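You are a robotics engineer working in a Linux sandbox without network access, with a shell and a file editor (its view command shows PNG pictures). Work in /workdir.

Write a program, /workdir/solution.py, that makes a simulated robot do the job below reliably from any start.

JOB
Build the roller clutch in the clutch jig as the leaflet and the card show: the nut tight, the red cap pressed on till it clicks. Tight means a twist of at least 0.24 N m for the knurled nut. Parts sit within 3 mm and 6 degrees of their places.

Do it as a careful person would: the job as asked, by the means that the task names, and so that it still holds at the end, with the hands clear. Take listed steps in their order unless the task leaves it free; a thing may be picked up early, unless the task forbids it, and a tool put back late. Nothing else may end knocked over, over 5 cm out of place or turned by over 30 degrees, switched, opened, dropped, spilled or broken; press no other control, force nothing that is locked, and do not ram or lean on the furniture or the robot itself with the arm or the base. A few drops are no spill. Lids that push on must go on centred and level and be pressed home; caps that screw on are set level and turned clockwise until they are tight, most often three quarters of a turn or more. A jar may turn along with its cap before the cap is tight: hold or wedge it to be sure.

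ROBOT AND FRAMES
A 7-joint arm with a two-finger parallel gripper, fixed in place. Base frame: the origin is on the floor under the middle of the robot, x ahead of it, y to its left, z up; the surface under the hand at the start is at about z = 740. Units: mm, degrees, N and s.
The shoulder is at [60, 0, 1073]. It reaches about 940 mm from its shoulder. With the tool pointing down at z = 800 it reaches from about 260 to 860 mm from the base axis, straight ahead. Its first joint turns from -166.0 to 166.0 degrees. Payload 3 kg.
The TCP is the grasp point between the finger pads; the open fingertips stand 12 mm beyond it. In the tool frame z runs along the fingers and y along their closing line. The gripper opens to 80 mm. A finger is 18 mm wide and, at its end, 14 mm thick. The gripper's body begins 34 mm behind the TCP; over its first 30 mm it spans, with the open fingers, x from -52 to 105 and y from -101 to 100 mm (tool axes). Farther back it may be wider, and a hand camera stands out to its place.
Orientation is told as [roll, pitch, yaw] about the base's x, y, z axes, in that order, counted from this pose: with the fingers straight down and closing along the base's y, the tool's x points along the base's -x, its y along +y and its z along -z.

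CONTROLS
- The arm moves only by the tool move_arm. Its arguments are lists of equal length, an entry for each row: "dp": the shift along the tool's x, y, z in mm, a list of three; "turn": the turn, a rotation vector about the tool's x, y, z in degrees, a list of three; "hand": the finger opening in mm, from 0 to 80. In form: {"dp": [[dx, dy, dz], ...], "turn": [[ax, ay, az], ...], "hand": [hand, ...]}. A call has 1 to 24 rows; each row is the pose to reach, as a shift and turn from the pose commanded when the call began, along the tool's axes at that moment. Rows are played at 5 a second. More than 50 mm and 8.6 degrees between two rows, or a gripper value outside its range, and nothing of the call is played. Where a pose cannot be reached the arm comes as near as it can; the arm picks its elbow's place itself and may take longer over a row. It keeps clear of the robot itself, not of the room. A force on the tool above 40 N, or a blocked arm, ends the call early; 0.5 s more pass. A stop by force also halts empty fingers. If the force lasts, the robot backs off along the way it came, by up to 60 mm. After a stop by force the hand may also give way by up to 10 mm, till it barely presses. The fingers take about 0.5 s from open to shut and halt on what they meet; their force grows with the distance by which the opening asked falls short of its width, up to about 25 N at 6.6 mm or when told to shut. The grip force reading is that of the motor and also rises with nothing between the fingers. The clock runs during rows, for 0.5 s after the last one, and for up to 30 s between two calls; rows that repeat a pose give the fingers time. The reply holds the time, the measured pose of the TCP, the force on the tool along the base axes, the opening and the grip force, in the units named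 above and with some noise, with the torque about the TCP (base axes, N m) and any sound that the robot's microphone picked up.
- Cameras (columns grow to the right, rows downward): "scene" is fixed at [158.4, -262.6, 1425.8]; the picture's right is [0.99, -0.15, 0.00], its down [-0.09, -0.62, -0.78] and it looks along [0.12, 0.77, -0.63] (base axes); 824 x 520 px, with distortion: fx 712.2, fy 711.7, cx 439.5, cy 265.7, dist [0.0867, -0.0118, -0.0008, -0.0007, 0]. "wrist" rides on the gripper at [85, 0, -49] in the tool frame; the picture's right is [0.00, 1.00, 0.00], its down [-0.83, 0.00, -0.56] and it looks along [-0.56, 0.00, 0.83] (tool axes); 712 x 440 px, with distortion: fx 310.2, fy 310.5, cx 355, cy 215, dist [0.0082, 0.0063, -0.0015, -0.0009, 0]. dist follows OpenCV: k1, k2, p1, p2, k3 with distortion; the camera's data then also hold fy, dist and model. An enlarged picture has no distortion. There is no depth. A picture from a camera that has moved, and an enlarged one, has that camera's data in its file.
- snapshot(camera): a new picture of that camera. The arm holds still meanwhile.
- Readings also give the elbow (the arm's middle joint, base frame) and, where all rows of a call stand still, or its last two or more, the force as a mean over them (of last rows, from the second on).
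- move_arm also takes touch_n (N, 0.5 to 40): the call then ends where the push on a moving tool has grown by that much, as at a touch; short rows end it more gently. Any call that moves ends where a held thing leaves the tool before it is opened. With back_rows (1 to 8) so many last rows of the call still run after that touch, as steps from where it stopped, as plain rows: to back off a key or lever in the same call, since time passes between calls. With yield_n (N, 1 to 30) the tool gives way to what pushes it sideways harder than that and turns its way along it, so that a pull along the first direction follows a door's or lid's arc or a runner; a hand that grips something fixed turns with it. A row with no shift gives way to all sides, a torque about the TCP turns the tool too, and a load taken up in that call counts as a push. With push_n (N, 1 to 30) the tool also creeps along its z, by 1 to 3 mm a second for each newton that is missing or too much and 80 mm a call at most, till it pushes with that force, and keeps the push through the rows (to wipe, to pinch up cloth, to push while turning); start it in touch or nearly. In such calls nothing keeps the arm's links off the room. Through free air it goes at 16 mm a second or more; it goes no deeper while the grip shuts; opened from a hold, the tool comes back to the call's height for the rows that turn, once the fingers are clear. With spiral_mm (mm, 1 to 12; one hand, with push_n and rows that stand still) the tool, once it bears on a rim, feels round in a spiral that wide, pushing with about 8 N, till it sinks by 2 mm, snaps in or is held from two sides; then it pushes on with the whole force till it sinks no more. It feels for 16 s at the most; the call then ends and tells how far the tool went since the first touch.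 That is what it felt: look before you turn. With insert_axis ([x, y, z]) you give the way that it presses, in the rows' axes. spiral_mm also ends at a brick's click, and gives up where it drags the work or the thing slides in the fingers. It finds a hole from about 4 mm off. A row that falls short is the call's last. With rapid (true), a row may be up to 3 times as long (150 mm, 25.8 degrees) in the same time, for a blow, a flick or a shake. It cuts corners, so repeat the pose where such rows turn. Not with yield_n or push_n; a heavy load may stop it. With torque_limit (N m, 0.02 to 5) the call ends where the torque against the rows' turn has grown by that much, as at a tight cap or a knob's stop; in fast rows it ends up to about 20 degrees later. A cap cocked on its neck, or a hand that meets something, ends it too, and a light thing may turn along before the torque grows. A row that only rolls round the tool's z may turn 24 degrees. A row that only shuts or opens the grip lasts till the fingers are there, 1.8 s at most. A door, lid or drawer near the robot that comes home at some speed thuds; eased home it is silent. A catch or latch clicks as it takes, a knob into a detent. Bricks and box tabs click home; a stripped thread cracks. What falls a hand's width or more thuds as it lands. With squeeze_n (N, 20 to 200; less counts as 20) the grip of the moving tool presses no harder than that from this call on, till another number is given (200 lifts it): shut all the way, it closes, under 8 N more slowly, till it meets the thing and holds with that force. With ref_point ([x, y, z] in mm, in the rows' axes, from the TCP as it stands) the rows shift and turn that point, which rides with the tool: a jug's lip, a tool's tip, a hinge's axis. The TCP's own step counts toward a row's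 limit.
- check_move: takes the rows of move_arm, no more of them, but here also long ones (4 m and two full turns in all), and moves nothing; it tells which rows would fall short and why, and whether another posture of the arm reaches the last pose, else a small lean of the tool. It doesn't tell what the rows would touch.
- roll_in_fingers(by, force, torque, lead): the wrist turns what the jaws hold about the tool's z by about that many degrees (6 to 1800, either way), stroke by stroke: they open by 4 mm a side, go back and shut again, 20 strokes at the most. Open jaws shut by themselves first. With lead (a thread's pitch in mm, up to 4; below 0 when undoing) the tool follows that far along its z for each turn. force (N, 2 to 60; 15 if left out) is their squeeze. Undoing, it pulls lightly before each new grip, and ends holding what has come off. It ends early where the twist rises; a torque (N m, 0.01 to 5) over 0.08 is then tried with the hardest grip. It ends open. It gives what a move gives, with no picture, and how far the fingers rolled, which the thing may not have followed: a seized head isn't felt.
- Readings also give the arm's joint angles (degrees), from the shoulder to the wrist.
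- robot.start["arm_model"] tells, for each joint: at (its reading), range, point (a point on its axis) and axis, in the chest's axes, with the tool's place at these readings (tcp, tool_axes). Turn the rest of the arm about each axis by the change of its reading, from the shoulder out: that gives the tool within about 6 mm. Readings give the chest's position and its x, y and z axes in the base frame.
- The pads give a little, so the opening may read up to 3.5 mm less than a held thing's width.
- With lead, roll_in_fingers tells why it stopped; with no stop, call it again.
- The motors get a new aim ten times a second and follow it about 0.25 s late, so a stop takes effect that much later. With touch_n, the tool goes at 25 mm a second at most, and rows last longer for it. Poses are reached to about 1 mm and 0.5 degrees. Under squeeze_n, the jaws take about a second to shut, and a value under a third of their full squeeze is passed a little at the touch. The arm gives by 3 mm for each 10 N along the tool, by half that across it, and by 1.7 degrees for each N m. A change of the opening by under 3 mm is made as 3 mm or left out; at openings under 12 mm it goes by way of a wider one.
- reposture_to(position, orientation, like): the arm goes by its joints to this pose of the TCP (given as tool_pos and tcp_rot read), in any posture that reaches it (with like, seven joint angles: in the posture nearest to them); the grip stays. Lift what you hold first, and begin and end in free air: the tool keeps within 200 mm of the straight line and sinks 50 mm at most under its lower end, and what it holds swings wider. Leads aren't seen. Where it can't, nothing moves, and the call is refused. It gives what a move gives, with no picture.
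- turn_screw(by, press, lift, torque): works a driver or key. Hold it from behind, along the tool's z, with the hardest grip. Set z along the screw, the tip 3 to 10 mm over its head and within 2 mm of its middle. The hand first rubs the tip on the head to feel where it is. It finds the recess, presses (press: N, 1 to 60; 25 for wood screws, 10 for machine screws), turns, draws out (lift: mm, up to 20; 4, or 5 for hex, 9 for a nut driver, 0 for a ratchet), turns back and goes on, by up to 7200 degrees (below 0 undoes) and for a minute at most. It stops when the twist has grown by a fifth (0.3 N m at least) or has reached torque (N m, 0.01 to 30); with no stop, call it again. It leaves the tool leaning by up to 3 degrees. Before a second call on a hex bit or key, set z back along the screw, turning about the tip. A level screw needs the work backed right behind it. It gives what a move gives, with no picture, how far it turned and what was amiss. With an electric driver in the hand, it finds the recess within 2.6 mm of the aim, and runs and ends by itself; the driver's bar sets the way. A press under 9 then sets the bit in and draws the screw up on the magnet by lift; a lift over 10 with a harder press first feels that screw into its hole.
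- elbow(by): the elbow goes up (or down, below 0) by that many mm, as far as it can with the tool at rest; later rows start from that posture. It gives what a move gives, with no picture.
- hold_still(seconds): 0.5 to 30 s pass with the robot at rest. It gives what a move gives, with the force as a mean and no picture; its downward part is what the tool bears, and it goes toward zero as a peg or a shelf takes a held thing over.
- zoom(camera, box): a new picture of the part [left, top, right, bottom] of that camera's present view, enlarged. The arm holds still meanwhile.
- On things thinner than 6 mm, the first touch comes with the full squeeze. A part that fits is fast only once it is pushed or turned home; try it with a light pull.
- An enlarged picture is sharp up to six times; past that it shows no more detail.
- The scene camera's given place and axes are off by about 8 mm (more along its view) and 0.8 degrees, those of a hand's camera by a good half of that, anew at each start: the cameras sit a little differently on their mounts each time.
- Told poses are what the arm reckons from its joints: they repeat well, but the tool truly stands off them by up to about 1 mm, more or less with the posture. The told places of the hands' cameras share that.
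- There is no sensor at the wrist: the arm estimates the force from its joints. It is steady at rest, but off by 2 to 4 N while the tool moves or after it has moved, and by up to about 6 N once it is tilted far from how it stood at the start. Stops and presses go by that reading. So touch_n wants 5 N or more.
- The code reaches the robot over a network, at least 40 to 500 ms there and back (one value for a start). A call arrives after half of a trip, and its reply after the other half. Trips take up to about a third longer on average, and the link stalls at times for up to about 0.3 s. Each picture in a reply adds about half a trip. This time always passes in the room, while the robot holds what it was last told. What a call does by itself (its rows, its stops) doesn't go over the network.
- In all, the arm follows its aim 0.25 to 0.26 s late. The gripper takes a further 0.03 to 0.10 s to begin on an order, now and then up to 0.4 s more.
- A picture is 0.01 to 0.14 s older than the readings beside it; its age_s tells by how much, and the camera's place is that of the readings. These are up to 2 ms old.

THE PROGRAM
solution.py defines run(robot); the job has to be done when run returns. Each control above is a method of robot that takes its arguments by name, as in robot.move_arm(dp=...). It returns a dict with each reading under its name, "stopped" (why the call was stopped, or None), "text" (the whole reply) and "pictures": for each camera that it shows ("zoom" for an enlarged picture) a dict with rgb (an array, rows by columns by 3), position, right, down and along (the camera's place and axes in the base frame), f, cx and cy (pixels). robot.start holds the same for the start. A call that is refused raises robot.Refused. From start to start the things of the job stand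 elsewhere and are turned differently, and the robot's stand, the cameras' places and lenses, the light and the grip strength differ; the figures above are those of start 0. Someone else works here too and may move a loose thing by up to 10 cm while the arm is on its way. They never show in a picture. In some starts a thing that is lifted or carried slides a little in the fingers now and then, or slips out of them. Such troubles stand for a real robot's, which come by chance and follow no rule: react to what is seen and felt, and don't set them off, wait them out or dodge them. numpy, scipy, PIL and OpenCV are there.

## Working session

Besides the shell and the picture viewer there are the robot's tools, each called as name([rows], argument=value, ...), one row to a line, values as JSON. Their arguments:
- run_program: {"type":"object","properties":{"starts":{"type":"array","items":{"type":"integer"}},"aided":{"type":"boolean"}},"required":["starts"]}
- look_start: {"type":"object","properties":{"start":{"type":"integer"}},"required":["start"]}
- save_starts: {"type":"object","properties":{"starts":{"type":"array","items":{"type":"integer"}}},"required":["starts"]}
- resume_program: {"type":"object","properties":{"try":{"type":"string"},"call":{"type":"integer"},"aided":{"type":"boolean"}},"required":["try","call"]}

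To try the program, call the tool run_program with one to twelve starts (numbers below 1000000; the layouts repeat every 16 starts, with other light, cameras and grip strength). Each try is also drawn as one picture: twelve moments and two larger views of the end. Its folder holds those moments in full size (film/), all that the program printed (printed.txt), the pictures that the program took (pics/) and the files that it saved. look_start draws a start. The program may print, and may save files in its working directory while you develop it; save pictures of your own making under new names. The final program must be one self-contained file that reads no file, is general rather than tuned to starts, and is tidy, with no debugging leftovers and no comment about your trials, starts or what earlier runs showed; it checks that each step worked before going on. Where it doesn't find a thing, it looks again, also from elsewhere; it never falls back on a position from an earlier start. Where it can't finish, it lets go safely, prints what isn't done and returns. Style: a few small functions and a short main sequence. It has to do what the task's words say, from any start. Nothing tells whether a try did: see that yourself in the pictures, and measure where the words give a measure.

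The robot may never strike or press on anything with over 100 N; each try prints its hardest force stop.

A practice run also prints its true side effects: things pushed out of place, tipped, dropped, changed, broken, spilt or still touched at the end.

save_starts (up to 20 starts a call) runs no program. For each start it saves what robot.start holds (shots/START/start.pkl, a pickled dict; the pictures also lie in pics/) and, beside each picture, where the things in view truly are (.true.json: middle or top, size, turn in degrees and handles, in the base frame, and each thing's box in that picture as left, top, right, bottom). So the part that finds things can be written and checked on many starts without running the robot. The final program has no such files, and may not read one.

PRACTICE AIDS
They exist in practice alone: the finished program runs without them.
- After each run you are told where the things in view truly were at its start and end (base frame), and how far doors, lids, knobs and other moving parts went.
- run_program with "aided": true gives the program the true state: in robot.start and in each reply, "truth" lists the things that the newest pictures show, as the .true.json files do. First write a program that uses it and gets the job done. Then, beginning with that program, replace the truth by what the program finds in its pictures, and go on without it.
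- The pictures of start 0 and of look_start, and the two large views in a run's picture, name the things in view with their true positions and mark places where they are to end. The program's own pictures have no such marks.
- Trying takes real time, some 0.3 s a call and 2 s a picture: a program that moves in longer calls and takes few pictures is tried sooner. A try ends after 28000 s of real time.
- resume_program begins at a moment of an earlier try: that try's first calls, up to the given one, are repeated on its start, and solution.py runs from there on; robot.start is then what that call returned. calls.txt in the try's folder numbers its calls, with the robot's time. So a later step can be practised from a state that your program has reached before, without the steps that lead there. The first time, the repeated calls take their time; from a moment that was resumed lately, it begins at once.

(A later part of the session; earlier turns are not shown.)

```bash
cd /workdir/dev; cat p1_shapes.py p2_vision.py
```

```text
"""Builds the roller clutch in its jig.

The hand camera is calibrated on the jig. Each part is then found from above, measured by fitting
its edges, gripped, measured again in the fingers, set in by touch and inspected in its place.
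Lengths are in mm and angles in degrees; a pose is a 4 x 4 matrix in the base frame.
"""
import itertools
from dataclasses import dataclass, field, replace
from functools import cached_property

import cv2
import numpy as np
from scipy import ndimage
from scipy.spatial.transform import Rotation

TABLE = 740.0                                   # nominal height of the bench
SHOULDER = np.array([60.0, 0.0, 1073.0])
FINGERTIP = 12.0                                # how far the fingertips stand beyond the TCP
UP = np.array([0.0, 0.0, 1.0])


class Unfinished(Exception):
    """The job cannot go on; the text says why."""


# ---------------------------------------------------------------- poses

def pose(position=(0, 0, 0), yaw=0.0, pitch=0.0, roll=0.0):
    result = np.eye(4)
    result[:3, :3] = Rotation.from_euler("xyz", [roll, pitch, yaw], degrees=True).as_matrix()
    result[:3, 3] = position
    return result


def tool_pose(position, yaw, pitch=0.0, roll=0.0):
    """The tool's pose for angles as the robot tells them: all zero is fingers down."""
    return pose(position, yaw, pitch, roll) @ np.diag([-1.0, 1.0, -1.0, 1.0])


def carried(frame, points):
    return np.asarray(points, float) @ frame[:3, :3].T + frame[:3, 3]


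def shifted(frame, by):
    return pose(by) @ frame


def nudged(frame, change):
    """The frame moved by (shift, rotation vector) along its own axes."""
    step = pose(change[:3])
    step[:3, :3] = Rotation.from_rotvec(change[3:6], degrees=True).as_matrix()
    return frame @ step


def yaw_of(frame):
    """The heading that the frame's y axis gives; a lean about that axis leaves it alone."""
    return np.degrees(np.arctan2(-frame[0, 1], frame[1, 1]))


def tilt_of(frame):
    return np.degrees(np.arccos(np.clip(frame[2, 2], -1, 1)))


def bearing(point):
    return np.degrees(np.arctan2(point[1] - SHOULDER[1], point[0] - SHOULDER[0]))


def wrapped(angle, period=360.0):
    return (angle + period / 2) % period - period / 2


def apart(a, b):
    """The level distance between two frames."""
    return np.linalg.norm(a[:2, 3] - b[:2, 3])


# ---------------------------------------------------------------- shapes
# An edge is an array of samples (x, y, z, tangent). A solid is a round or square tube
# (norm, inner half width, outer half width, bottom, top) that may hide edges from a camera.

ROUND, SQUARE = 2, np.inf


def rings(*circles, centre=(0, 0)):
    samples = []
    for radius, z in circles:
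        a = np.linspace(0, 2 * np.pi, int(24 + 2.5 * radius), endpoint=False)
        samples.append(np.c_[centre[0] + radius * np.cos(a), centre[1] + radius * np.sin(a),
                             np.full_like(a, z), -np.sin(a), np.cos(a), 0 * a])
    return np.vstack(samples)


def fourfold(*corners):
    """The path through these corners and its three copies at quarter turns."""
    samples = []
    for a, b in zip(np.array(corners, float), np.array(corners[1:], float)):
        length = np.linalg.norm(b - a)
        along = np.linspace(0.1, 0.9, int(3 + min(length, 50) / 2))[:, None]
        samples.append(np.c_[a + along * (b - a), np.tile((b - a) / length, (len(along), 1))])
    path = np.vstack(samples)
    turns = [pose(yaw=90 * k) for k in range(4)]
    return np.vstack([np.c_[carried(t, path[:, :3]), carried(t, path[:, 3:])] for t in turns])


def squares(*outlines):
    return np.vstack([fourfold((half, -half, z), (half, half, z)) for half, z in outlines])


def star_edges(hand):
    """The cam star; hand (1 or -1) tells at which end of each face the tooth stands."""
    outline = [(20.5, -28.3), (20.5, 15.8), (31.4, 15.8), (28.3, 20.5)]
    return np.vstack([fourfold(*[(x, hand * y, z) for x, y in outline]) for z in (0, 19)]
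                     + [squares((9.4, 19))])


@dataclass(frozen=True, eq=False)
class Kind:
    name: str
    radius: float
    height: float
    edges: np.ndarray
    solids: list
    width: float = 0.0          # across the place where it is gripped
    tips: float = 0.0           # height of the fingertips over its foot in that grip
    seat: float = 0.0           # height of its foot over the bench once it is built in
    square: bool = False        # whether its turn matters
    hand: int = 1


JIG = Kind("clutch jig", 77, 24,
           np.vstack([squares((54.65, 10), (29.85, 10), (29.85, 24), (15.45, 24))]
                     + [rings((3.95, 11.1), centre=c) for c in itertools.product((-45.85, 45.85), repeat=2)]),
           [(SQUARE, 0, 54.65, 0, 10), (SQUARE, 15.45, 29.85, 10, 24)], square=True)
SHAFT = Kind("clutch shaft", 23, 81,
             np.vstack([rings((22.4, 19), (13, 19), (13, 27.7), (12.2, 28.5), (6, 79.6), (5, 81)),
                        squares((15, 0), (9, 28.5), (8.7, 47.8)), fourfold((8.8, 8.8, 29), (8.8, 8.8, 47))]),
             [(SQUARE, 0, 15, 0, 14), (ROUND, 0, 22.4, 14, 19), (ROUND, 0, 12.6, 19, 28.5),
              (SQUARE, 0, 8.7, 28.5, 48), (ROUND, 0, 5.8, 48, 80.5)],
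             width=18, tips=38, seat=10, square=True)
BUSH = Kind("bronze bush", 22, 9,
            rings((22, 2.3), (21.3, 3), (16.5, 3), (16.5, 8.3), (15.8, 9), (14.2, 9), (13.5, 8.3)),
            [(ROUND, 13.5, 21.7, 0, 2.8), (ROUND, 13.8, 16.2, 2.8, 8.8)], width=33, tips=4, seat=29)
DRUM = Kind("clutch drum", 43, 30, rings((43, 0.8), (43, 29), (42, 30), (37, 30), (36, 29)),
            [(ROUND, 17, 42.6, 0, 5), (ROUND, 36.4, 42.6, 5, 29.7)], width=7, tips=18, seat=32)
STARS = [Kind("cam star", 35.4, 19, star_edges(hand), [(SQUARE, 9.4, 20.5, 0, 19)],
              width=41, tips=12, seat=38.5, square=True, hand=hand) for hand in (1, -1)]
SPRING = Kind("rubber spring", 6, 20, rings((6, 0.8), (6, 19), (5, 20)), [(ROUND, 0, 5.8, 0, 19.6)],
              width=12, tips=13, seat=37)
ROLLER = Kind("steel roller", 7, 20, rings((7, 0.8), (7, 19), (6, 20)), [(ROUND, 0, 6.8, 0, 19.6)],
              width=14, tips=13, seat=37)
COVER = Kind("clutch cover", 35.5, 13,
             rings((35.5, 0.3), (35.3, 2.9), (18, 3), (18, 12.2), (17.2, 13), (7.2, 13), (6.45, 12.2)),
             [(ROUND, 6.5, 35.3, 0, 3), (ROUND, 6.8, 17.7, 3, 12.8)], width=36, tips=5, seat=58)
NUT = Kind("knurled nut", 16, 11, rings((15.4, 0), (15.35, 11), (6.45, 11), (6.4, 0)),
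           [(ROUND, 6.4, 15.3, 0, 11)], width=31, tips=3, seat=71)
CAP = Kind("thread cap", 9.5, 13.5, rings((9.5, 0), (9.5, 11), (7, 13.5)),
           [(ROUND, 0, 9.4, 0, 11), (ROUND, 0, 7.5, 11, 13.2)], width=19, tips=4, seat=80)


@dataclass(eq=False)
class Part:
    kind: Kind
    frame: np.ndarray           # the origin is the middle of its foot
    score: float = 0.0          # the share of its edges that the picture showed

    def point(self, share=0.5):
        return carried(self.frame, UP * self.kind.height * share)

    def covers(self, points):
        local = carried(np.linalg.inv(self.frame), points)
        inside = np.zeros(local.shape[:-1], bool)
        for norm, inner, outer, bottom, top in self.kind.solids:
            r = np.linalg.norm(local[..., :2], norm, axis=-1)
            inside |= ((r > inner + 0.2 if inner else True) & (r < outer - 0.2)
                       & (local[..., 2] > bottom + 0.2) & (local[..., 2] < top - 0.2))
        return inside


@dataclass
class Fingers:
    """The two fingers, as something that hides edges."""
    frame: np.ndarray
    opening: float

    def covers(self, points):
        x, y, z = np.moveaxis(carried(np.linalg.inv(self.frame), points), -1, 0)
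        out = np.abs(y) - self.opening / 2
        return (np.abs(x) < 11) & (out > -1.5) & (out < 17 + np.maximum(-z, 0)) & (z < FINGERTIP + 1.5)


# ---------------------------------------------------------------- pictures and edge fitting

class Picture:
    """A picture with its camera; mount is the correction to the camera's told pose."""

    def __init__(self, shot, mount, fingers):
        self.shot, self.rgb, self.fingers = shot, np.ascontiguousarray(shot["rgb"]), fingers
        self.told = pose(shot["position"])
        axes = np.array([shot["right"], shot["down"], shot["along"]]).T
        self.told[:3, :3] = Rotation.from_matrix(axes).as_matrix()
        self.size = np.array(self.rgb.shape[1::-1])
        self.remount(mount)

    def remount(self, mount):
        self.frame = nudged(self.told, mount)
        self.eye = self.frame[:3, 3]

    def project(self, points):
        seen = (points - self.eye) @ self.frame[:3, :3]
        depth = np.maximum(seen[..., 2], 1.0)
        x, y = np.clip(seen[..., 0] / depth, -2, 2), np.clip(seen[..., 1] / depth, -2, 2)
        if self.shot.get("dist") is not None:
            k1, k2, p1, p2, k3 = self.shot["dist"]
            r = np.minimum(x * x + y * y, 2.5)
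            gain = 1 + r * (k1 + r * (k2 + r * k3))
            x, y = (x * gain + 2 * p1 * x * y + p2 * (r + 2 * x * x),
                    y * gain + p1 * (r + 2 * y * y) + 2 * p2 * x * y)
        f = self.shot["f"]
        return np.stack([f * x + self.shot["cx"], self.shot.get("fy", f) * y + self.shot["cy"]], -1)

    def scale(self, point):
        """Pixels for each mm at that point."""
        return self.shot["f"] / max((point - self.eye) @ self.frame[:3, 2], 1.0)

    def shows(self, points, margin=3):
        uv = self.project(points)
        return ((uv > margin) & (uv < self.size - 1 - margin)).all(-1)

    def sees(self, points, bodies=()):
        """Which points are in the picture with neither a finger nor one of the bodies before them."""
        rays = self.eye - points
        lengths = np.linalg.norm(rays, axis=1, keepdims=True)
        steps = np.r_[np.arange(0.4, 6, 0.4), np.arange(6, 110, 1.5)][:, None, None]
        near = points + np.minimum(steps / lengths, 1) * rays
        far = self.eye - np.minimum(np.arange(50, 130, 2.5)[:, None, None] / lengths, 1) * rays
        hidden = self.fingers.covers(far).any(0)
        for body in bodies:
            hidden |= body.covers(near).any(0)
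        return ~hidden & self.shows(points)

    @cached_property
    def smooth(self):
        return cv2.GaussianBlur(self.rgb.astype(np.float32), (0, 0), 1.0)

    @cached_property
    def edge_field(self):
        """Thin colour edges as (cos, sin) of twice their direction, weaker for faint ones."""
        gx, gy = (cv2.Sobel(self.smooth, cv2.CV_32F, *d) / 8 for d in ((1, 0), (0, 1)))
        best = (gx * gx + gy * gy).argmax(2)[..., None]
        gx, gy = (np.take_along_axis(g, best, 2)[..., 0] for g in (gx, gy))
        size = np.hypot(gx, gy) + 1e-6
        floor = max(1.0, 3 * np.median(size))
        thin = cv2.Canny((64 * gx).astype(np.int16), (64 * gy).astype(np.int16),
                         48 * floor, 72 * floor, L2gradient=True) > 0
        weight = thin / ((size + floor) * size)
        return np.dstack([(gx * gx - gy * gy) * weight, 2 * gx * gy * weight]).astype(np.float32)

    def agreement(self, uv, normals, blur):
        """For each sample, how well an edge of its direction runs within blur pixels of it."""
        spread = cv2.GaussianBlur(self.edge_field, (0, 0), blur) * (2.6 * blur)
        found = sample(spread, uv)
        nx, ny = normals[..., 0], normals[..., 1]
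        return np.clip(found[..., 0] * (nx * nx - ny * ny) + found[..., 1] * 2 * nx * ny, -0.3, 1)

    def edge_offsets(self, uv, normals, reach):
        """For each sample, the way along its normal to the nearest clear edge, and if there is one."""
        steps = np.arange(-reach - 1.25, reach + 1.3, 0.5)
        colours = sample(self.smooth, uv[:, None] + normals[:, None] * steps[:, None], cv2.INTER_CUBIC)
        slope = 2 * np.linalg.norm(np.diff(colours, axis=1), axis=2)
        before, here, after, way = slope[:, :-2], slope[:, 1:-1], slope[:, 2:], steps[1:-2] + 0.25
        merit = (here >= before) * (here > after) * (here > 2) * np.sqrt(here) * np.exp(-1.4 * (way / reach) ** 2)
        best = np.arange(len(uv)), merit.argmax(1)
        bend = np.minimum(before[best] - 2 * here[best] + after[best], -1e-6)
        return way[best[1]] + np.clip(0.25 * (before[best] - after[best]) / bend, -0.5, 0.5), merit[best] > 0


def sample(image, uv, interpolation=cv2.INTER_LINEAR):
    uv = uv.astype(np.float32)
    return cv2.remap(image, uv[..., 0], uv[..., 1], interpolation)


def drawn(picture, frame, edges):
    """Where the edge samples of a thing in this pose fall in the picture, and their normals."""
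    uv = picture.project(carried(frame, edges[:, :3]))
    along = picture.project(carried(frame, edges[:, :3] + 0.1 * edges[:, 3:])) - uv
    along /= np.linalg.norm(along, axis=1, keepdims=True) + 1e-9
    return uv, np.c_[along[:, 1], -along[:, 0]]


def visible_edges(picture, part, others=()):
    edges = part.kind.edges
    return edges[picture.sees(carried(part.frame, edges[:, :3]), [part, *others])]


def match(picture, part, others=()):
    """The share of the part's visible edges that the picture bears out."""
    edges = visible_edges(picture, part, others)
    if len(edges) < 12:
        return 0.0
    uv, normals = drawn(picture, part.frame, edges)
    return float(picture.agreement(uv[None], normals, max(1.2, 0.2 * picture.scale(part.point()))).mean())


def search(picture, part, spans, others=()):
    """Tries poses on ever finer grids; spans bound the shifts and turns along the part's axes."""
    scale, spans = picture.scale(part.point()), np.array(spans, float)
    lever = np.radians(max(part.kind.radius, part.kind.height / 2))
    per_unit = np.array([1, 1, 1, lever, lever, lever])
    step = max(0.5, 1.2 / scale)
    while np.prod(2 * np.ceil(spans * per_unit / step) + 1) > 6000:
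        step *= 1.2
    while True:
        edges = visible_edges(picture, part, others)
        edges = edges[::1 + len(edges) // 250]
        if len(edges) < 12:
            return part
        counts = np.ceil(spans * per_unit / step).astype(int)
        shifts, turns = (np.array(list(itertools.product(*[np.linspace(-spans[k], spans[k], 2 * counts[k] + 1)
                                                           for k in axes]))) for axes in ((0, 1, 2), (3, 4, 5)))
        frames = [nudged(part.frame, np.r_[0, 0, 0, turn]) for turn in turns]
        moves = (shifts @ part.frame[:3, :3].T)[:, None]
        uv = np.vstack([picture.project(carried(frame, edges[:, :3]) + moves) for frame in frames])
        normals = np.repeat([drawn(picture, frame, edges)[1] for frame in frames], len(shifts), 0)
        best = picture.agreement(uv, normals, max(1.0, 0.6 * step * scale)).mean(1).argmax()
        part = Part(part.kind, nudged(part.frame, np.r_[shifts[best % len(shifts)], turns[best // len(shifts)]]))
        if step * scale <= 1.5:
            return part
        spans, step = np.minimum(spans, 1.2 * step / per_unit), 0.4 * step


def refine(scene, slack, reaches):
    """Robust least squares that draws edges onto pictures.

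    scene(x) gives (picture, frame, edges) for each view; x starts at zero, and slack tells how far
    each of its entries may be expected to move.
    """
    x, stiffness = np.zeros(len(slack)), np.diag(8 / np.maximum(slack, 1e-4) ** 2)
    for reach in reaches:
        views = scene(x)
        marks = [drawn(*view) for view in views]
        offsets, found = (np.concatenate(a) for a in zip(*[
            view[0].edge_offsets(*mark, reach) for view, mark in zip(views, marks)]))
        uv, normals = (np.vstack(a) for a in zip(*marks))
        slopes = np.array([
            ((np.vstack([p.project(carried(f, e[:, :3])) for p, f, e in scene(x + h)]) - uv) * normals).sum(1)
            for h in 0.01 * np.eye(len(x))]) / 0.01
        weights = found * 1.0
        for _ in range(8):
            step = np.linalg.solve((slopes * weights) @ slopes.T + stiffness,
                                   (slopes * weights) @ offsets - stiffness @ x)
            weights = found / (1 + ((offsets - step @ slopes) / max(0.7, reach / 3)) ** 2) ** 2
        x += step
    return x


def measure(picture, guess, spans, others=(), slack=None):
    """The part's pose from one picture: a search within spans, then a fine fit within slack."""
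    part = search(picture, guess, spans, others)
    edges = visible_edges(picture, part, others)
    if len(edges) < 12:
        return part
    change = refine(lambda x: [(picture, nudged(part.frame, x), edges)],
                    np.array(spans if slack is None else slack, float), (3, 2, 2))
    part = Part(part.kind, nudged(part.frame, change))
    part.score = match(picture, part, others)
    return part
```

```bash
cd /workdir/dev; cat p3_arm.py p4_calib.py harness.py mech.py base.py build.sh
```

```text
# ---------------------------------------------------------------- the arm

class Arm:
    """The robot, moved by absolute poses, with the latest readings and its hand camera."""

    def __init__(self, robot):
        self.robot, self.mount = robot, np.zeros(6)
        self.take(robot.start)
        self.hand = min(80.0, self.opening)
        self.lens = robot.start["pictures"]["wrist"]
        self.camera = np.linalg.inv(self.frame) @ self.picture(self.lens).told

    def take(self, reply):
        self.reply = reply
        self.frame = tool_pose(reply["tool_pos"], *reply["tcp_rot"][::-1])
        self.opening, self.force = reply["opening"], np.array(reply["wrist_force"])
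        return reply["stopped"]

    def call(self, control, **arguments):
        return self.take(getattr(self.robot, control)(**arguments))

    def move(self, *targets, hand=None, step=45.0, rest=0, **options):
        """Goes through the poses in rows of at most step mm. Returns why it stopped, or None."""
        self.hand = self.hand if hand is None else float(np.clip(hand, 0, 80))
        path = [self.frame]
        for target in targets:
            start = path[-1]
            change = self.way(start, target)
            count = int(max(np.linalg.norm(change[:3]) / step, np.linalg.norm(change[3:]) / 8)) + 1
            path += [nudged(start, change * (k + 1) / count) for k in range(count)]
        path += [path[-1]] * rest
        for first in range(1, len(path), 20):
            rows = np.array([self.way(path[first - 1], frame) for frame in path[first:first + 20]])
            stopped = self.call("move_arm", dp=rows[:, :3].tolist(), turn=rows[:, 3:].tolist(),
                                hand=[self.hand] * len(rows), **options)
            if stopped:
                return stopped
        return None

    @staticmethod
    def way(start, target):
        step = np.linalg.inv(start) @ target
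        return np.r_[step[:3, 3], Rotation.from_matrix(step[:3, :3]).as_rotvec(degrees=True)]

    def settle(self, target, within=0.15):
        """Corrects what is left of a move's error."""
        for _ in range(3):
            error = self.way(self.frame, target)
            if np.linalg.norm(error[:2]) < within and abs(error[2]) < 0.5 and np.linalg.norm(error[3:]) < 0.3:
                return
            self.move(target, rest=1)

    def grip(self, opening, **options):
        return self.move(hand=opening, rest=2, **options)

    def picture(self, shot):
        return Picture(shot, self.mount, Fingers(self.frame, self.opening))

    def snapshot(self):
        return self.picture(self.robot.snapshot(camera="wrist")["pictures"]["wrist"])

    def enlarged(self, box):
        return self.picture(self.robot.zoom(camera="wrist", box=[int(v) for v in box])["pictures"]["zoom"])

    def close_up(self, point, radius):
        """An enlarged picture of what lies within radius of the point."""
        view = self.picture(self.lens)
        view.told = self.frame @ self.camera
        view.remount(self.mount)
        half = view.size / 2 * np.clip(2 * radius * view.scale(point) / view.size[1], 1 / 6, 0.95)
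        middle = np.clip(view.project(point), half, view.size - half)
        return self.enlarged([*(middle - half), *(middle + half)])


def facing(point, distance, yaw, pitch=0.0):
    """The tool's pose with the point this far ahead of the TCP."""
    return tool_pose(point, yaw, pitch) @ pose((0, 0, -distance))


def calibrate(arm, jig):
    """Finds the true mount of the hand camera from several views of the jig. Returns the jig."""
    ahead, views = bearing(jig.point()), []
    for turn, pitch, distance, aside in ((0, 0, 220, 100), (0, 25, 130, 0), (-90, 0, 90, 0),
                                         (90, 0, 90, 0), (0, 0, 90, 0)):
        arm.move(facing(jig.point(1), distance, ahead + turn, pitch) @ pose((0, aside, 0)), rest=1)
        picture = arm.close_up(jig.point(), 80)
        seen = measure(picture, jig, (14, 14, 0, 0, 0, 4))
        seen = measure(picture, seen, (5, 5, 8, 0, 0, 0), slack=(5, 5, 8, 1, 1, 2))
        if seen.score > 0.4:
            views.append((picture, seen))
    if len(views) < 4:
        return None
    system = np.vstack([np.c_[np.eye(3), -picture.frame[:3, :3]] for picture, _ in views] + [0.2 * np.eye(6)[3:]])
    places = np.concatenate([seen.frame[:3, 3] for _, seen in views] + [np.zeros(3)])
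    place, shift = np.split(np.linalg.lstsq(system, places, rcond=None)[0], 2)
    start, mount = pose(place, yaw_of(views[-1][1].frame)), arm.mount + np.r_[shift, 0, 0, 0]
    edges = [visible_edges(picture, seen) for picture, seen in views]

    def scene(x):
        for picture, _ in views:
            picture.remount(mount + x[6:])
        return [(picture, nudged(start, x), e) for (picture, _), e in zip(views, edges)]

    x = refine(scene, np.array([5, 5, 5, 0, 0, 2, 5, 5, 5, 1, 1, 1]), (8, 6, 4, 3, 2, 2))
    scene(x)
    jig = Part(JIG, nudged(start, x))
    jig.score = np.median([match(picture, jig) for picture, _ in views])
    if jig.score < 0.45:
        return None
    arm.mount = mount + x[6:]
    return jig

import sys,time,pickle,os,glob,importlib
import numpy as np, cv2
sys.path.insert(0,'/workdir/dev')
KNOWN={'stopped','text','t','tool_pos','tcp_rot','wrist_force','wrist_torque','opening','grasp_force','joint angles','elbow','chest position','chest axes','truth','pictures','arm_model',"joints allow a turn about the tool's z of",'taken'}
LOG=open('log.txt','a',buffering=1)
def log(*a):
    with np.printoptions(precision=2,suppress=True,linewidth=250): print(*a,file=LOG)
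class Spy:
    def __init__(s,robot,n=0):
        s._r=robot; s.start=robot.start; s.Refused=robot.Refused; s.n=n; s.truth=robot.start.get('truth'); s.states={}; s.last=robot.start
    def __getattr__(s,name):
        def f(**kw):
            s.n+=1
            r=getattr(s._r,name)(**kw)
            if r.get('truth'): s.truth=r['truth']
            if 'tool_pos' in r: s.last=r
            s.states[s.n]=dict(tool_pos=s.last['tool_pos'],tcp_rot=s.last['tcp_rot'],opening=s.last['opening'],truth=r.get('truth') if name in('zoom','snapshot') else None)
            o={k:v for k,v in kw.items() if k not in('dp','turn','hand')}
            if 'dp' in kw: o={'n':len(kw['dp']),'d':np.round(kw['dp'][-1],1).tolist(),'h':round(kw['hand'][-1],1),**o}
            if 'tool_pos' in r: log(f"  #{s.n} t{r['t']}",name[:6],o,'->',r['tool_pos'],r['tcp_rot'],'F',r['wrist_force'],'Tz',r['wrist_torque'][2],'op',r['opening'],r['grasp_force'],'j3',r['joint angles'][2],r['stopped'] or '',{k:v for k,v in r.items() if k not in KNOWN} or '')
            else: log(f"  #{s.n}",name,o, '' if name in('zoom','snapshot') else r['text'])
            return r
        return f
    def dump(s): pickle.dump(s.states,open('states.pkl','wb'))
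from harness import *
from clutch import *
import base
def overlay(pic,parts,name):
    im=pic.rgb.copy()
    for p in parts:
        for u in drawn(pic,p.frame,visible_edges(pic,p,[q for q in parts if q is not p]))[0]:
            cv2.circle(im,(int(round(u[0]*8)),int(round(u[1]*8))),8,(255,0,255),-1,cv2.LINE_AA,3)
    cv2.imwrite(name+'.png',im[...,::-1])
def show(p,ref=None):
    f=p.frame if ref is None else np.linalg.inv(ref)@p.frame
    return f"{p.kind.name} {np.round(f[:3,3],2)} ypr {np.round(Rotation.from_matrix(f[:3,:3]).as_euler('xyz',degrees=True)[::-1],2)} s{p.score:.2f}"
class M:
    def __init__(s,robot,ck=None):
        s.spy=Spy(robot); 
        if ck:
            st=pickle.load(open(ck,'rb')); s.spy.n=st['n']; s.spy.start=dict(robot.start,pictures={'wrist':st['lens']},**{k:v for k,v in st['last'].items() if k not in robot.start and k!='pictures'}); s.spy.last=s.spy.start
        s.arm=Arm(s.spy)
        if ck:
            s.arm.mount=st['mount']; s.arm.camera=st['camera']; s.arm.hand=st['hand']; s.jig=Part(JIG,st['jig']); s.built=[Part(K[k],f) for k,f in st['built']]; s.extra=st['extra']; s.spy.truth=st['truth']
        else: s.built=[]; s.extra={}
    def ck(s,name):
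        pickle.dump(dict(n=s.spy.n,lens=s.arm.lens,last=s.spy.last,mount=s.arm.mount,camera=s.arm.camera,hand=s.arm.hand,jig=s.jig.frame,built=[(KEY(p.kind),p.frame) for p in s.built],extra=s.extra,truth=s.spy.truth),open(f'ck_{name}.pkl','wb')); log('CHECKPOINT',name,s.spy.n); print('ck',name,s.spy.n,end='; ')
    def truths(s,kind): return [t for t in s.spy.truth if t['name']==kind.name]
    def tr(s,kind): log('   truth',[(t['centre'],t['yaw'],t['tilt'],t['foot_top_z']) for t in s.truths(kind)])
    def start(s):
        a=s.arm; i=base.which(s.spy); J=base.JIG[i]; s.jig=Part(JIG,pose((*J,740),round(bearing(J)/45)*45 if i not in(1,9,13,5,11) else (0 if i==5 else 45)))
        a.move(facing(s.jig.point(1),220,bearing(J)),rest=1); pic=a.close_up(s.jig.point(),110); s.jig=measure(pic,s.jig,(25,25,0,0,0,0)); log(show(s.jig))
        s.jig=calibrate(a,s.jig); log(show(s.jig),a.mount); s.table=s.jig.frame[2,3]
    def pick(s,kind,yaw=None,offset=0,pitch=0):
        a=s.arm; z=s.jig.frame[2,3]
        for _ in range(3):
            t=[t for t in s.truths(kind) if t['foot_top_z'][0]<745][0]
            part=Part(kind,pose((*t['centre'][:2],z),t['yaw']))
            y=bearing(part.point()) if yaw is None else yaw
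            if kind.square: y=y+wrapped(t['yaw']-y,90)
            a.move(shifted(a.frame,UP*max(0,z+125-a.frame[2,3])),facing(part.point(1) if kind is not SHAFT else part.point(.8),80,y,pitch),hand=80,rest=1)
            pic=a.close_up(part.point(),max(kind.radius,kind.height/2)*1.15+6)
            if kind in STARS: part=max((measure(pic,Part(k,part.frame),(4,4,0,0,0,3)) for k in STARS),key=lambda p:p.score)
            else: part=measure(pic,part,(4,4,0,0,0,3*kind.square))
            log('SEEN',show(part),t['centre'],t['yaw']); overlay(pic,[part],f'o_{s.spy.n}_seen')
            if part.score>.3: break
        if kind.square: y=y+wrapped(yaw_of(part.frame)-y,90)
        grip=tool_pose(part.frame[:3,3]+UP*(kind.tips+FINGERTIP),y,pitch)@pose((0,offset,0))
        a.move(shifted(grip,UP*(min(kind.height,45)-kind.tips+8)),hand=kind.width+14,rest=1)
        a.move(grip,step=6,touch_n=8); a.settle(grip)
        a.grip(0)
        held=Part(part.kind,part.frame); pic=a.close_up(part.point(),max(kind.radius,kind.height/2)*1.15+4)
        held=measure(pic,held,(2,2,0,0,0,2*kind.square)); log('GRIPPED',show(held),'| tool',show(held,a.frame)); overlay(pic,[held],f'o_{s.spy.n}_grip')
        s.rel=np.linalg.inv(a.frame)@held.frame; s.kind=part.kind
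        a.move(shifted(a.frame,UP*115))
    def inhand(s):
        a=s.arm; kind=s.kind; held=Part(kind,a.frame@s.rel); pic=a.close_up(held.point(),max(kind.radius,kind.height/2)*1.15+4)
        log('  as gripped score',round(match(pic,held),2))
        new=measure(pic,held,(1,1,1,0,0,0),slack=(1,1,1,2,2,kind.square*1.)); log('INHAND',show(new,a.frame)); overlay(pic,[new],f'o_{s.spy.n}_hand'); s.tr(kind)
        return np.linalg.inv(a.frame)@new.frame
    def tool_for(s,target,yaw):
        """tool pose that puts the held part at target, with the tool's yaw near yaw"""
        T=target@np.linalg.inv(s.rel); d=wrapped(yaw-yaw_of(T))
        if s.kind.square: d=90*round(d/90)
        return target@pose(yaw=d)@np.linalg.inv(s.rel)
    def inspect(s,yaw,new=None,radius=55):
        a=s.arm; c=s.jig.frame[:3,3]+UP*55
        a.move(shifted(a.frame,UP*max(0,c[2]+60-a.frame[2,3]))); a.move(facing(c,85,yaw),hand=80,rest=1); pic=a.close_up(c,radius)
        if new is not None: s.built.append(new)
        for i,p in enumerate(s.built):
            o=[s.jig]+[q for q in s.built if q is not p]
            q=measure(pic,p,(2,2,0,0,0,3*p.kind.square),o); log('BUILT',show(q,s.jig.frame))
            if q.score>.3: s.built[i]=q
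        overlay(pic,s.built,f'o_{s.spy.n}_built')
        if new is not None: s.tr(new.kind)
K={k.name+str(k.hand):k for k in [SHAFT,BUSH,DRUM,*STARS,SPRING,ROLLER,COVER,NUT,CAP]}
KEY=lambda k:k.name+str(k.hand)
import numpy as np, cv2, pickle, json, time
from scipy.spatial.transform import Rotation as Rot
DOWN=np.diag([-1.,1,-1])
def facing(yaw,pitch=0.,roll=0.):
    return Rot.from_euler('xyz',[roll,pitch,yaw],degrees=True).as_matrix()@DOWN
class Arm:
    def __init__(s,robot):
        s.robot=robot; s.read(robot.start); s.hand=min(80.,s.opening); s.log=[]
    def read(s,r):
        s.last=r
        if 'tool_pos' in r:
            s.pos=np.array(r['tool_pos'],float); a=r['tcp_rot']; s.rot=facing(a[2],a[1],a[0]); s.opening=r['opening']; s.force=np.array(r['wrist_force']); s.joints=r['joint angles']
        if 'truth' in r: s.truth=r['truth']
        return r
    def go(s,pos=None,rot=None,hand=None,step=45.,rest=0,turn_step=8.,**kw):
        pos=s.pos if pos is None else np.array(pos,float); rot=s.rot if rot is None else rot
        if hand is not None: s.hand=hand
        while True:
            d=s.rot.T@(pos-s.pos); w=Rot.from_matrix(s.rot.T@rot).as_rotvec(degrees=True)
            n=max(1,int(np.ceil(max(np.linalg.norm(d)/step,np.linalg.norm(w)/turn_step))))
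            m=min(n,24-rest); fr=[(i+1)/n for i in range(m)]+([1.]*rest if m==n else [])
            r=s.read(s.robot.move_arm(dp=[(d*f).tolist() for f in fr],turn=[(w*f).tolist() for f in fr],hand=[float(s.hand)]*len(fr),**kw))
            if m==n or r['stopped']: return r
    def snap(s,tag='',cam='wrist'):
        p=s.robot.snapshot(camera=cam); s.read(p); p=p['pictures'][cam]; s.keep(tag,p); return p
    def zoom(s,box,tag='',cam='wrist'):
        p=s.robot.zoom(camera=cam,box=[int(b) for b in box]); s.read(p); p=p['pictures']['zoom']; s.keep(tag,p); return p
    def keep(s,tag,p):
        q=dict(p); q['png']=cv2.imencode('.png',q.pop('rgb'))[1]
        s.log.append(dict(tag=tag,pic=q,pos=s.pos.copy(),rot=s.rot.copy(),opening=s.opening,joints=s.joints,truth=getattr(s,'truth',None)))
    def dump(s): pickle.dump(s.log,open('log.pkl','wb'))
    def say(s,tag=''):
        r=s.last
        print(tag,'t',r.get('t'),'pos',r.get('tool_pos'),'rot',r.get('tcp_rot'),'F',r.get('wrist_force'),'T',r.get('wrist_torque'),'open',r.get('opening'),r.get('grasp_force'),'stop',r['stopped'],{k:v for k,v in r.items() if k not in KNOWN})
KNOWN={'stopped','text','t','tool_pos','tcp_rot','wrist_force','wrist_torque','opening','grasp_force','joint angles','elbow','chest position','chest axes','truth','pictures','arm_model',"joints allow a turn about the tool's z of"}
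def load(run):
    L=pickle.load(open(f'/workdir/runs/{run}/log.pkl','rb'))
    for e in L: e['pic']['rgb']=cv2.imdecode(e['pic'].pop('png'),1)
    return L
def axes(p): return np.array([p['right'],p['down'],p['along']],float)
def project(p,X):
    c=(np.atleast_2d(X)-p['position'])@axes(p).T; x=c[:,0]/c[:,2]; y=c[:,1]/c[:,2]
    if 'dist' in p:
        k1,k2,p1,p2,k3=p['dist']; r=x*x+y*y; g=1+r*(k1+r*(k2+r*k3))
        x,y=x*g+2*p1*x*y+p2*(r+2*x*x),y*g+p1*(r+2*y*y)+2*p2*x*y
    return np.stack([p['f']*x+p['cx'],p.get('fy',p['f'])*y+p['cy']],1)
def ortho(p,c,half,z,res):
    g=np.arange(-half,half+1e-6,res); X,Y=np.meshgrid(c[0]+g,c[1]-g)
    uv=project(p,np.stack([X.ravel(),Y.ravel(),np.full(X.size,z)],1)).reshape(*X.shape,2).astype(np.float32)
    return cv2.remap(p['rgb'],uv[...,0],uv[...,1],cv2.INTER_LINEAR)
def box_around(p,X,rad):
    uv=project(p,X)[0]; d=(np.array(X)-p['position'])@p['along']; h=rad*p['f']/d; H,W=p['rgb'].shape[:2]
    h=max(h,H/12); w=h*W/H
    w=min(w,W/2); h=min(h,H/2)
    u=np.clip(uv[0],w,W-w); v=np.clip(uv[1],h,H-h)
    return [u-w,v-h,u+w,v+h]
def save(name,im): cv2.imwrite(f'/workdir/pics/{name}.png',im[...,::-1] if im.ndim==3 else im)
def grid(ims,cols,w=None,h=None):
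    w=w or ims[0].shape[1]; h=h or ims[0].shape[0]; out=[]
    for im in ims:
        if im.ndim==2: im=np.dstack([im]*3)
        s=min(w/im.shape[1],h/im.shape[0]); im=cv2.resize(im,None,fx=s,fy=s,interpolation=cv2.INTER_AREA) if s!=1 else im
        o=np.zeros((h,w,3),np.uint8); o[:im.shape[0],:im.shape[1]]=im[:h,:w]; out.append(o)
    while len(out)%cols: out.append(np.zeros((h,w,3),np.uint8))
    return np.vstack([np.hstack(out[i:i+cols]) for i in range(0,len(out),cols)])
JIG={0:(252,507),1:(265,605),2:(447,-330),3:(392,507),4:(560,112),5:(515,230),6:(470,560),7:(562,125),8:(492,130),9:(220,625),10:(327,527),11:(305,565),12:(372,555),13:(262,575),14:(302,507),15:(317,562)}
NAMES=['shaft','bush','drum','star','spring','roller','cover','nut','cap']
def truth0(i):
    t=json.load(open(f'/workdir/shots/{i}/pics/000_scene.true.json'))
    return [x for x in t['things'] if x['name'].split()[-1] in NAMES]
def which(robot):
    P=np.array([x['centre'] for x in robot.start['truth'] if x['name']=='clutch drum'])[0]
    for i in range(16):
        if any(x['name']=='clutch drum' and np.abs(np.array(x['centre'])-P).max()<3 for x in truth0(i)): return i
cd /workdir/dev; cat p[0-9]_*.py > clutch.py; python3 -c "import clutch"
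```

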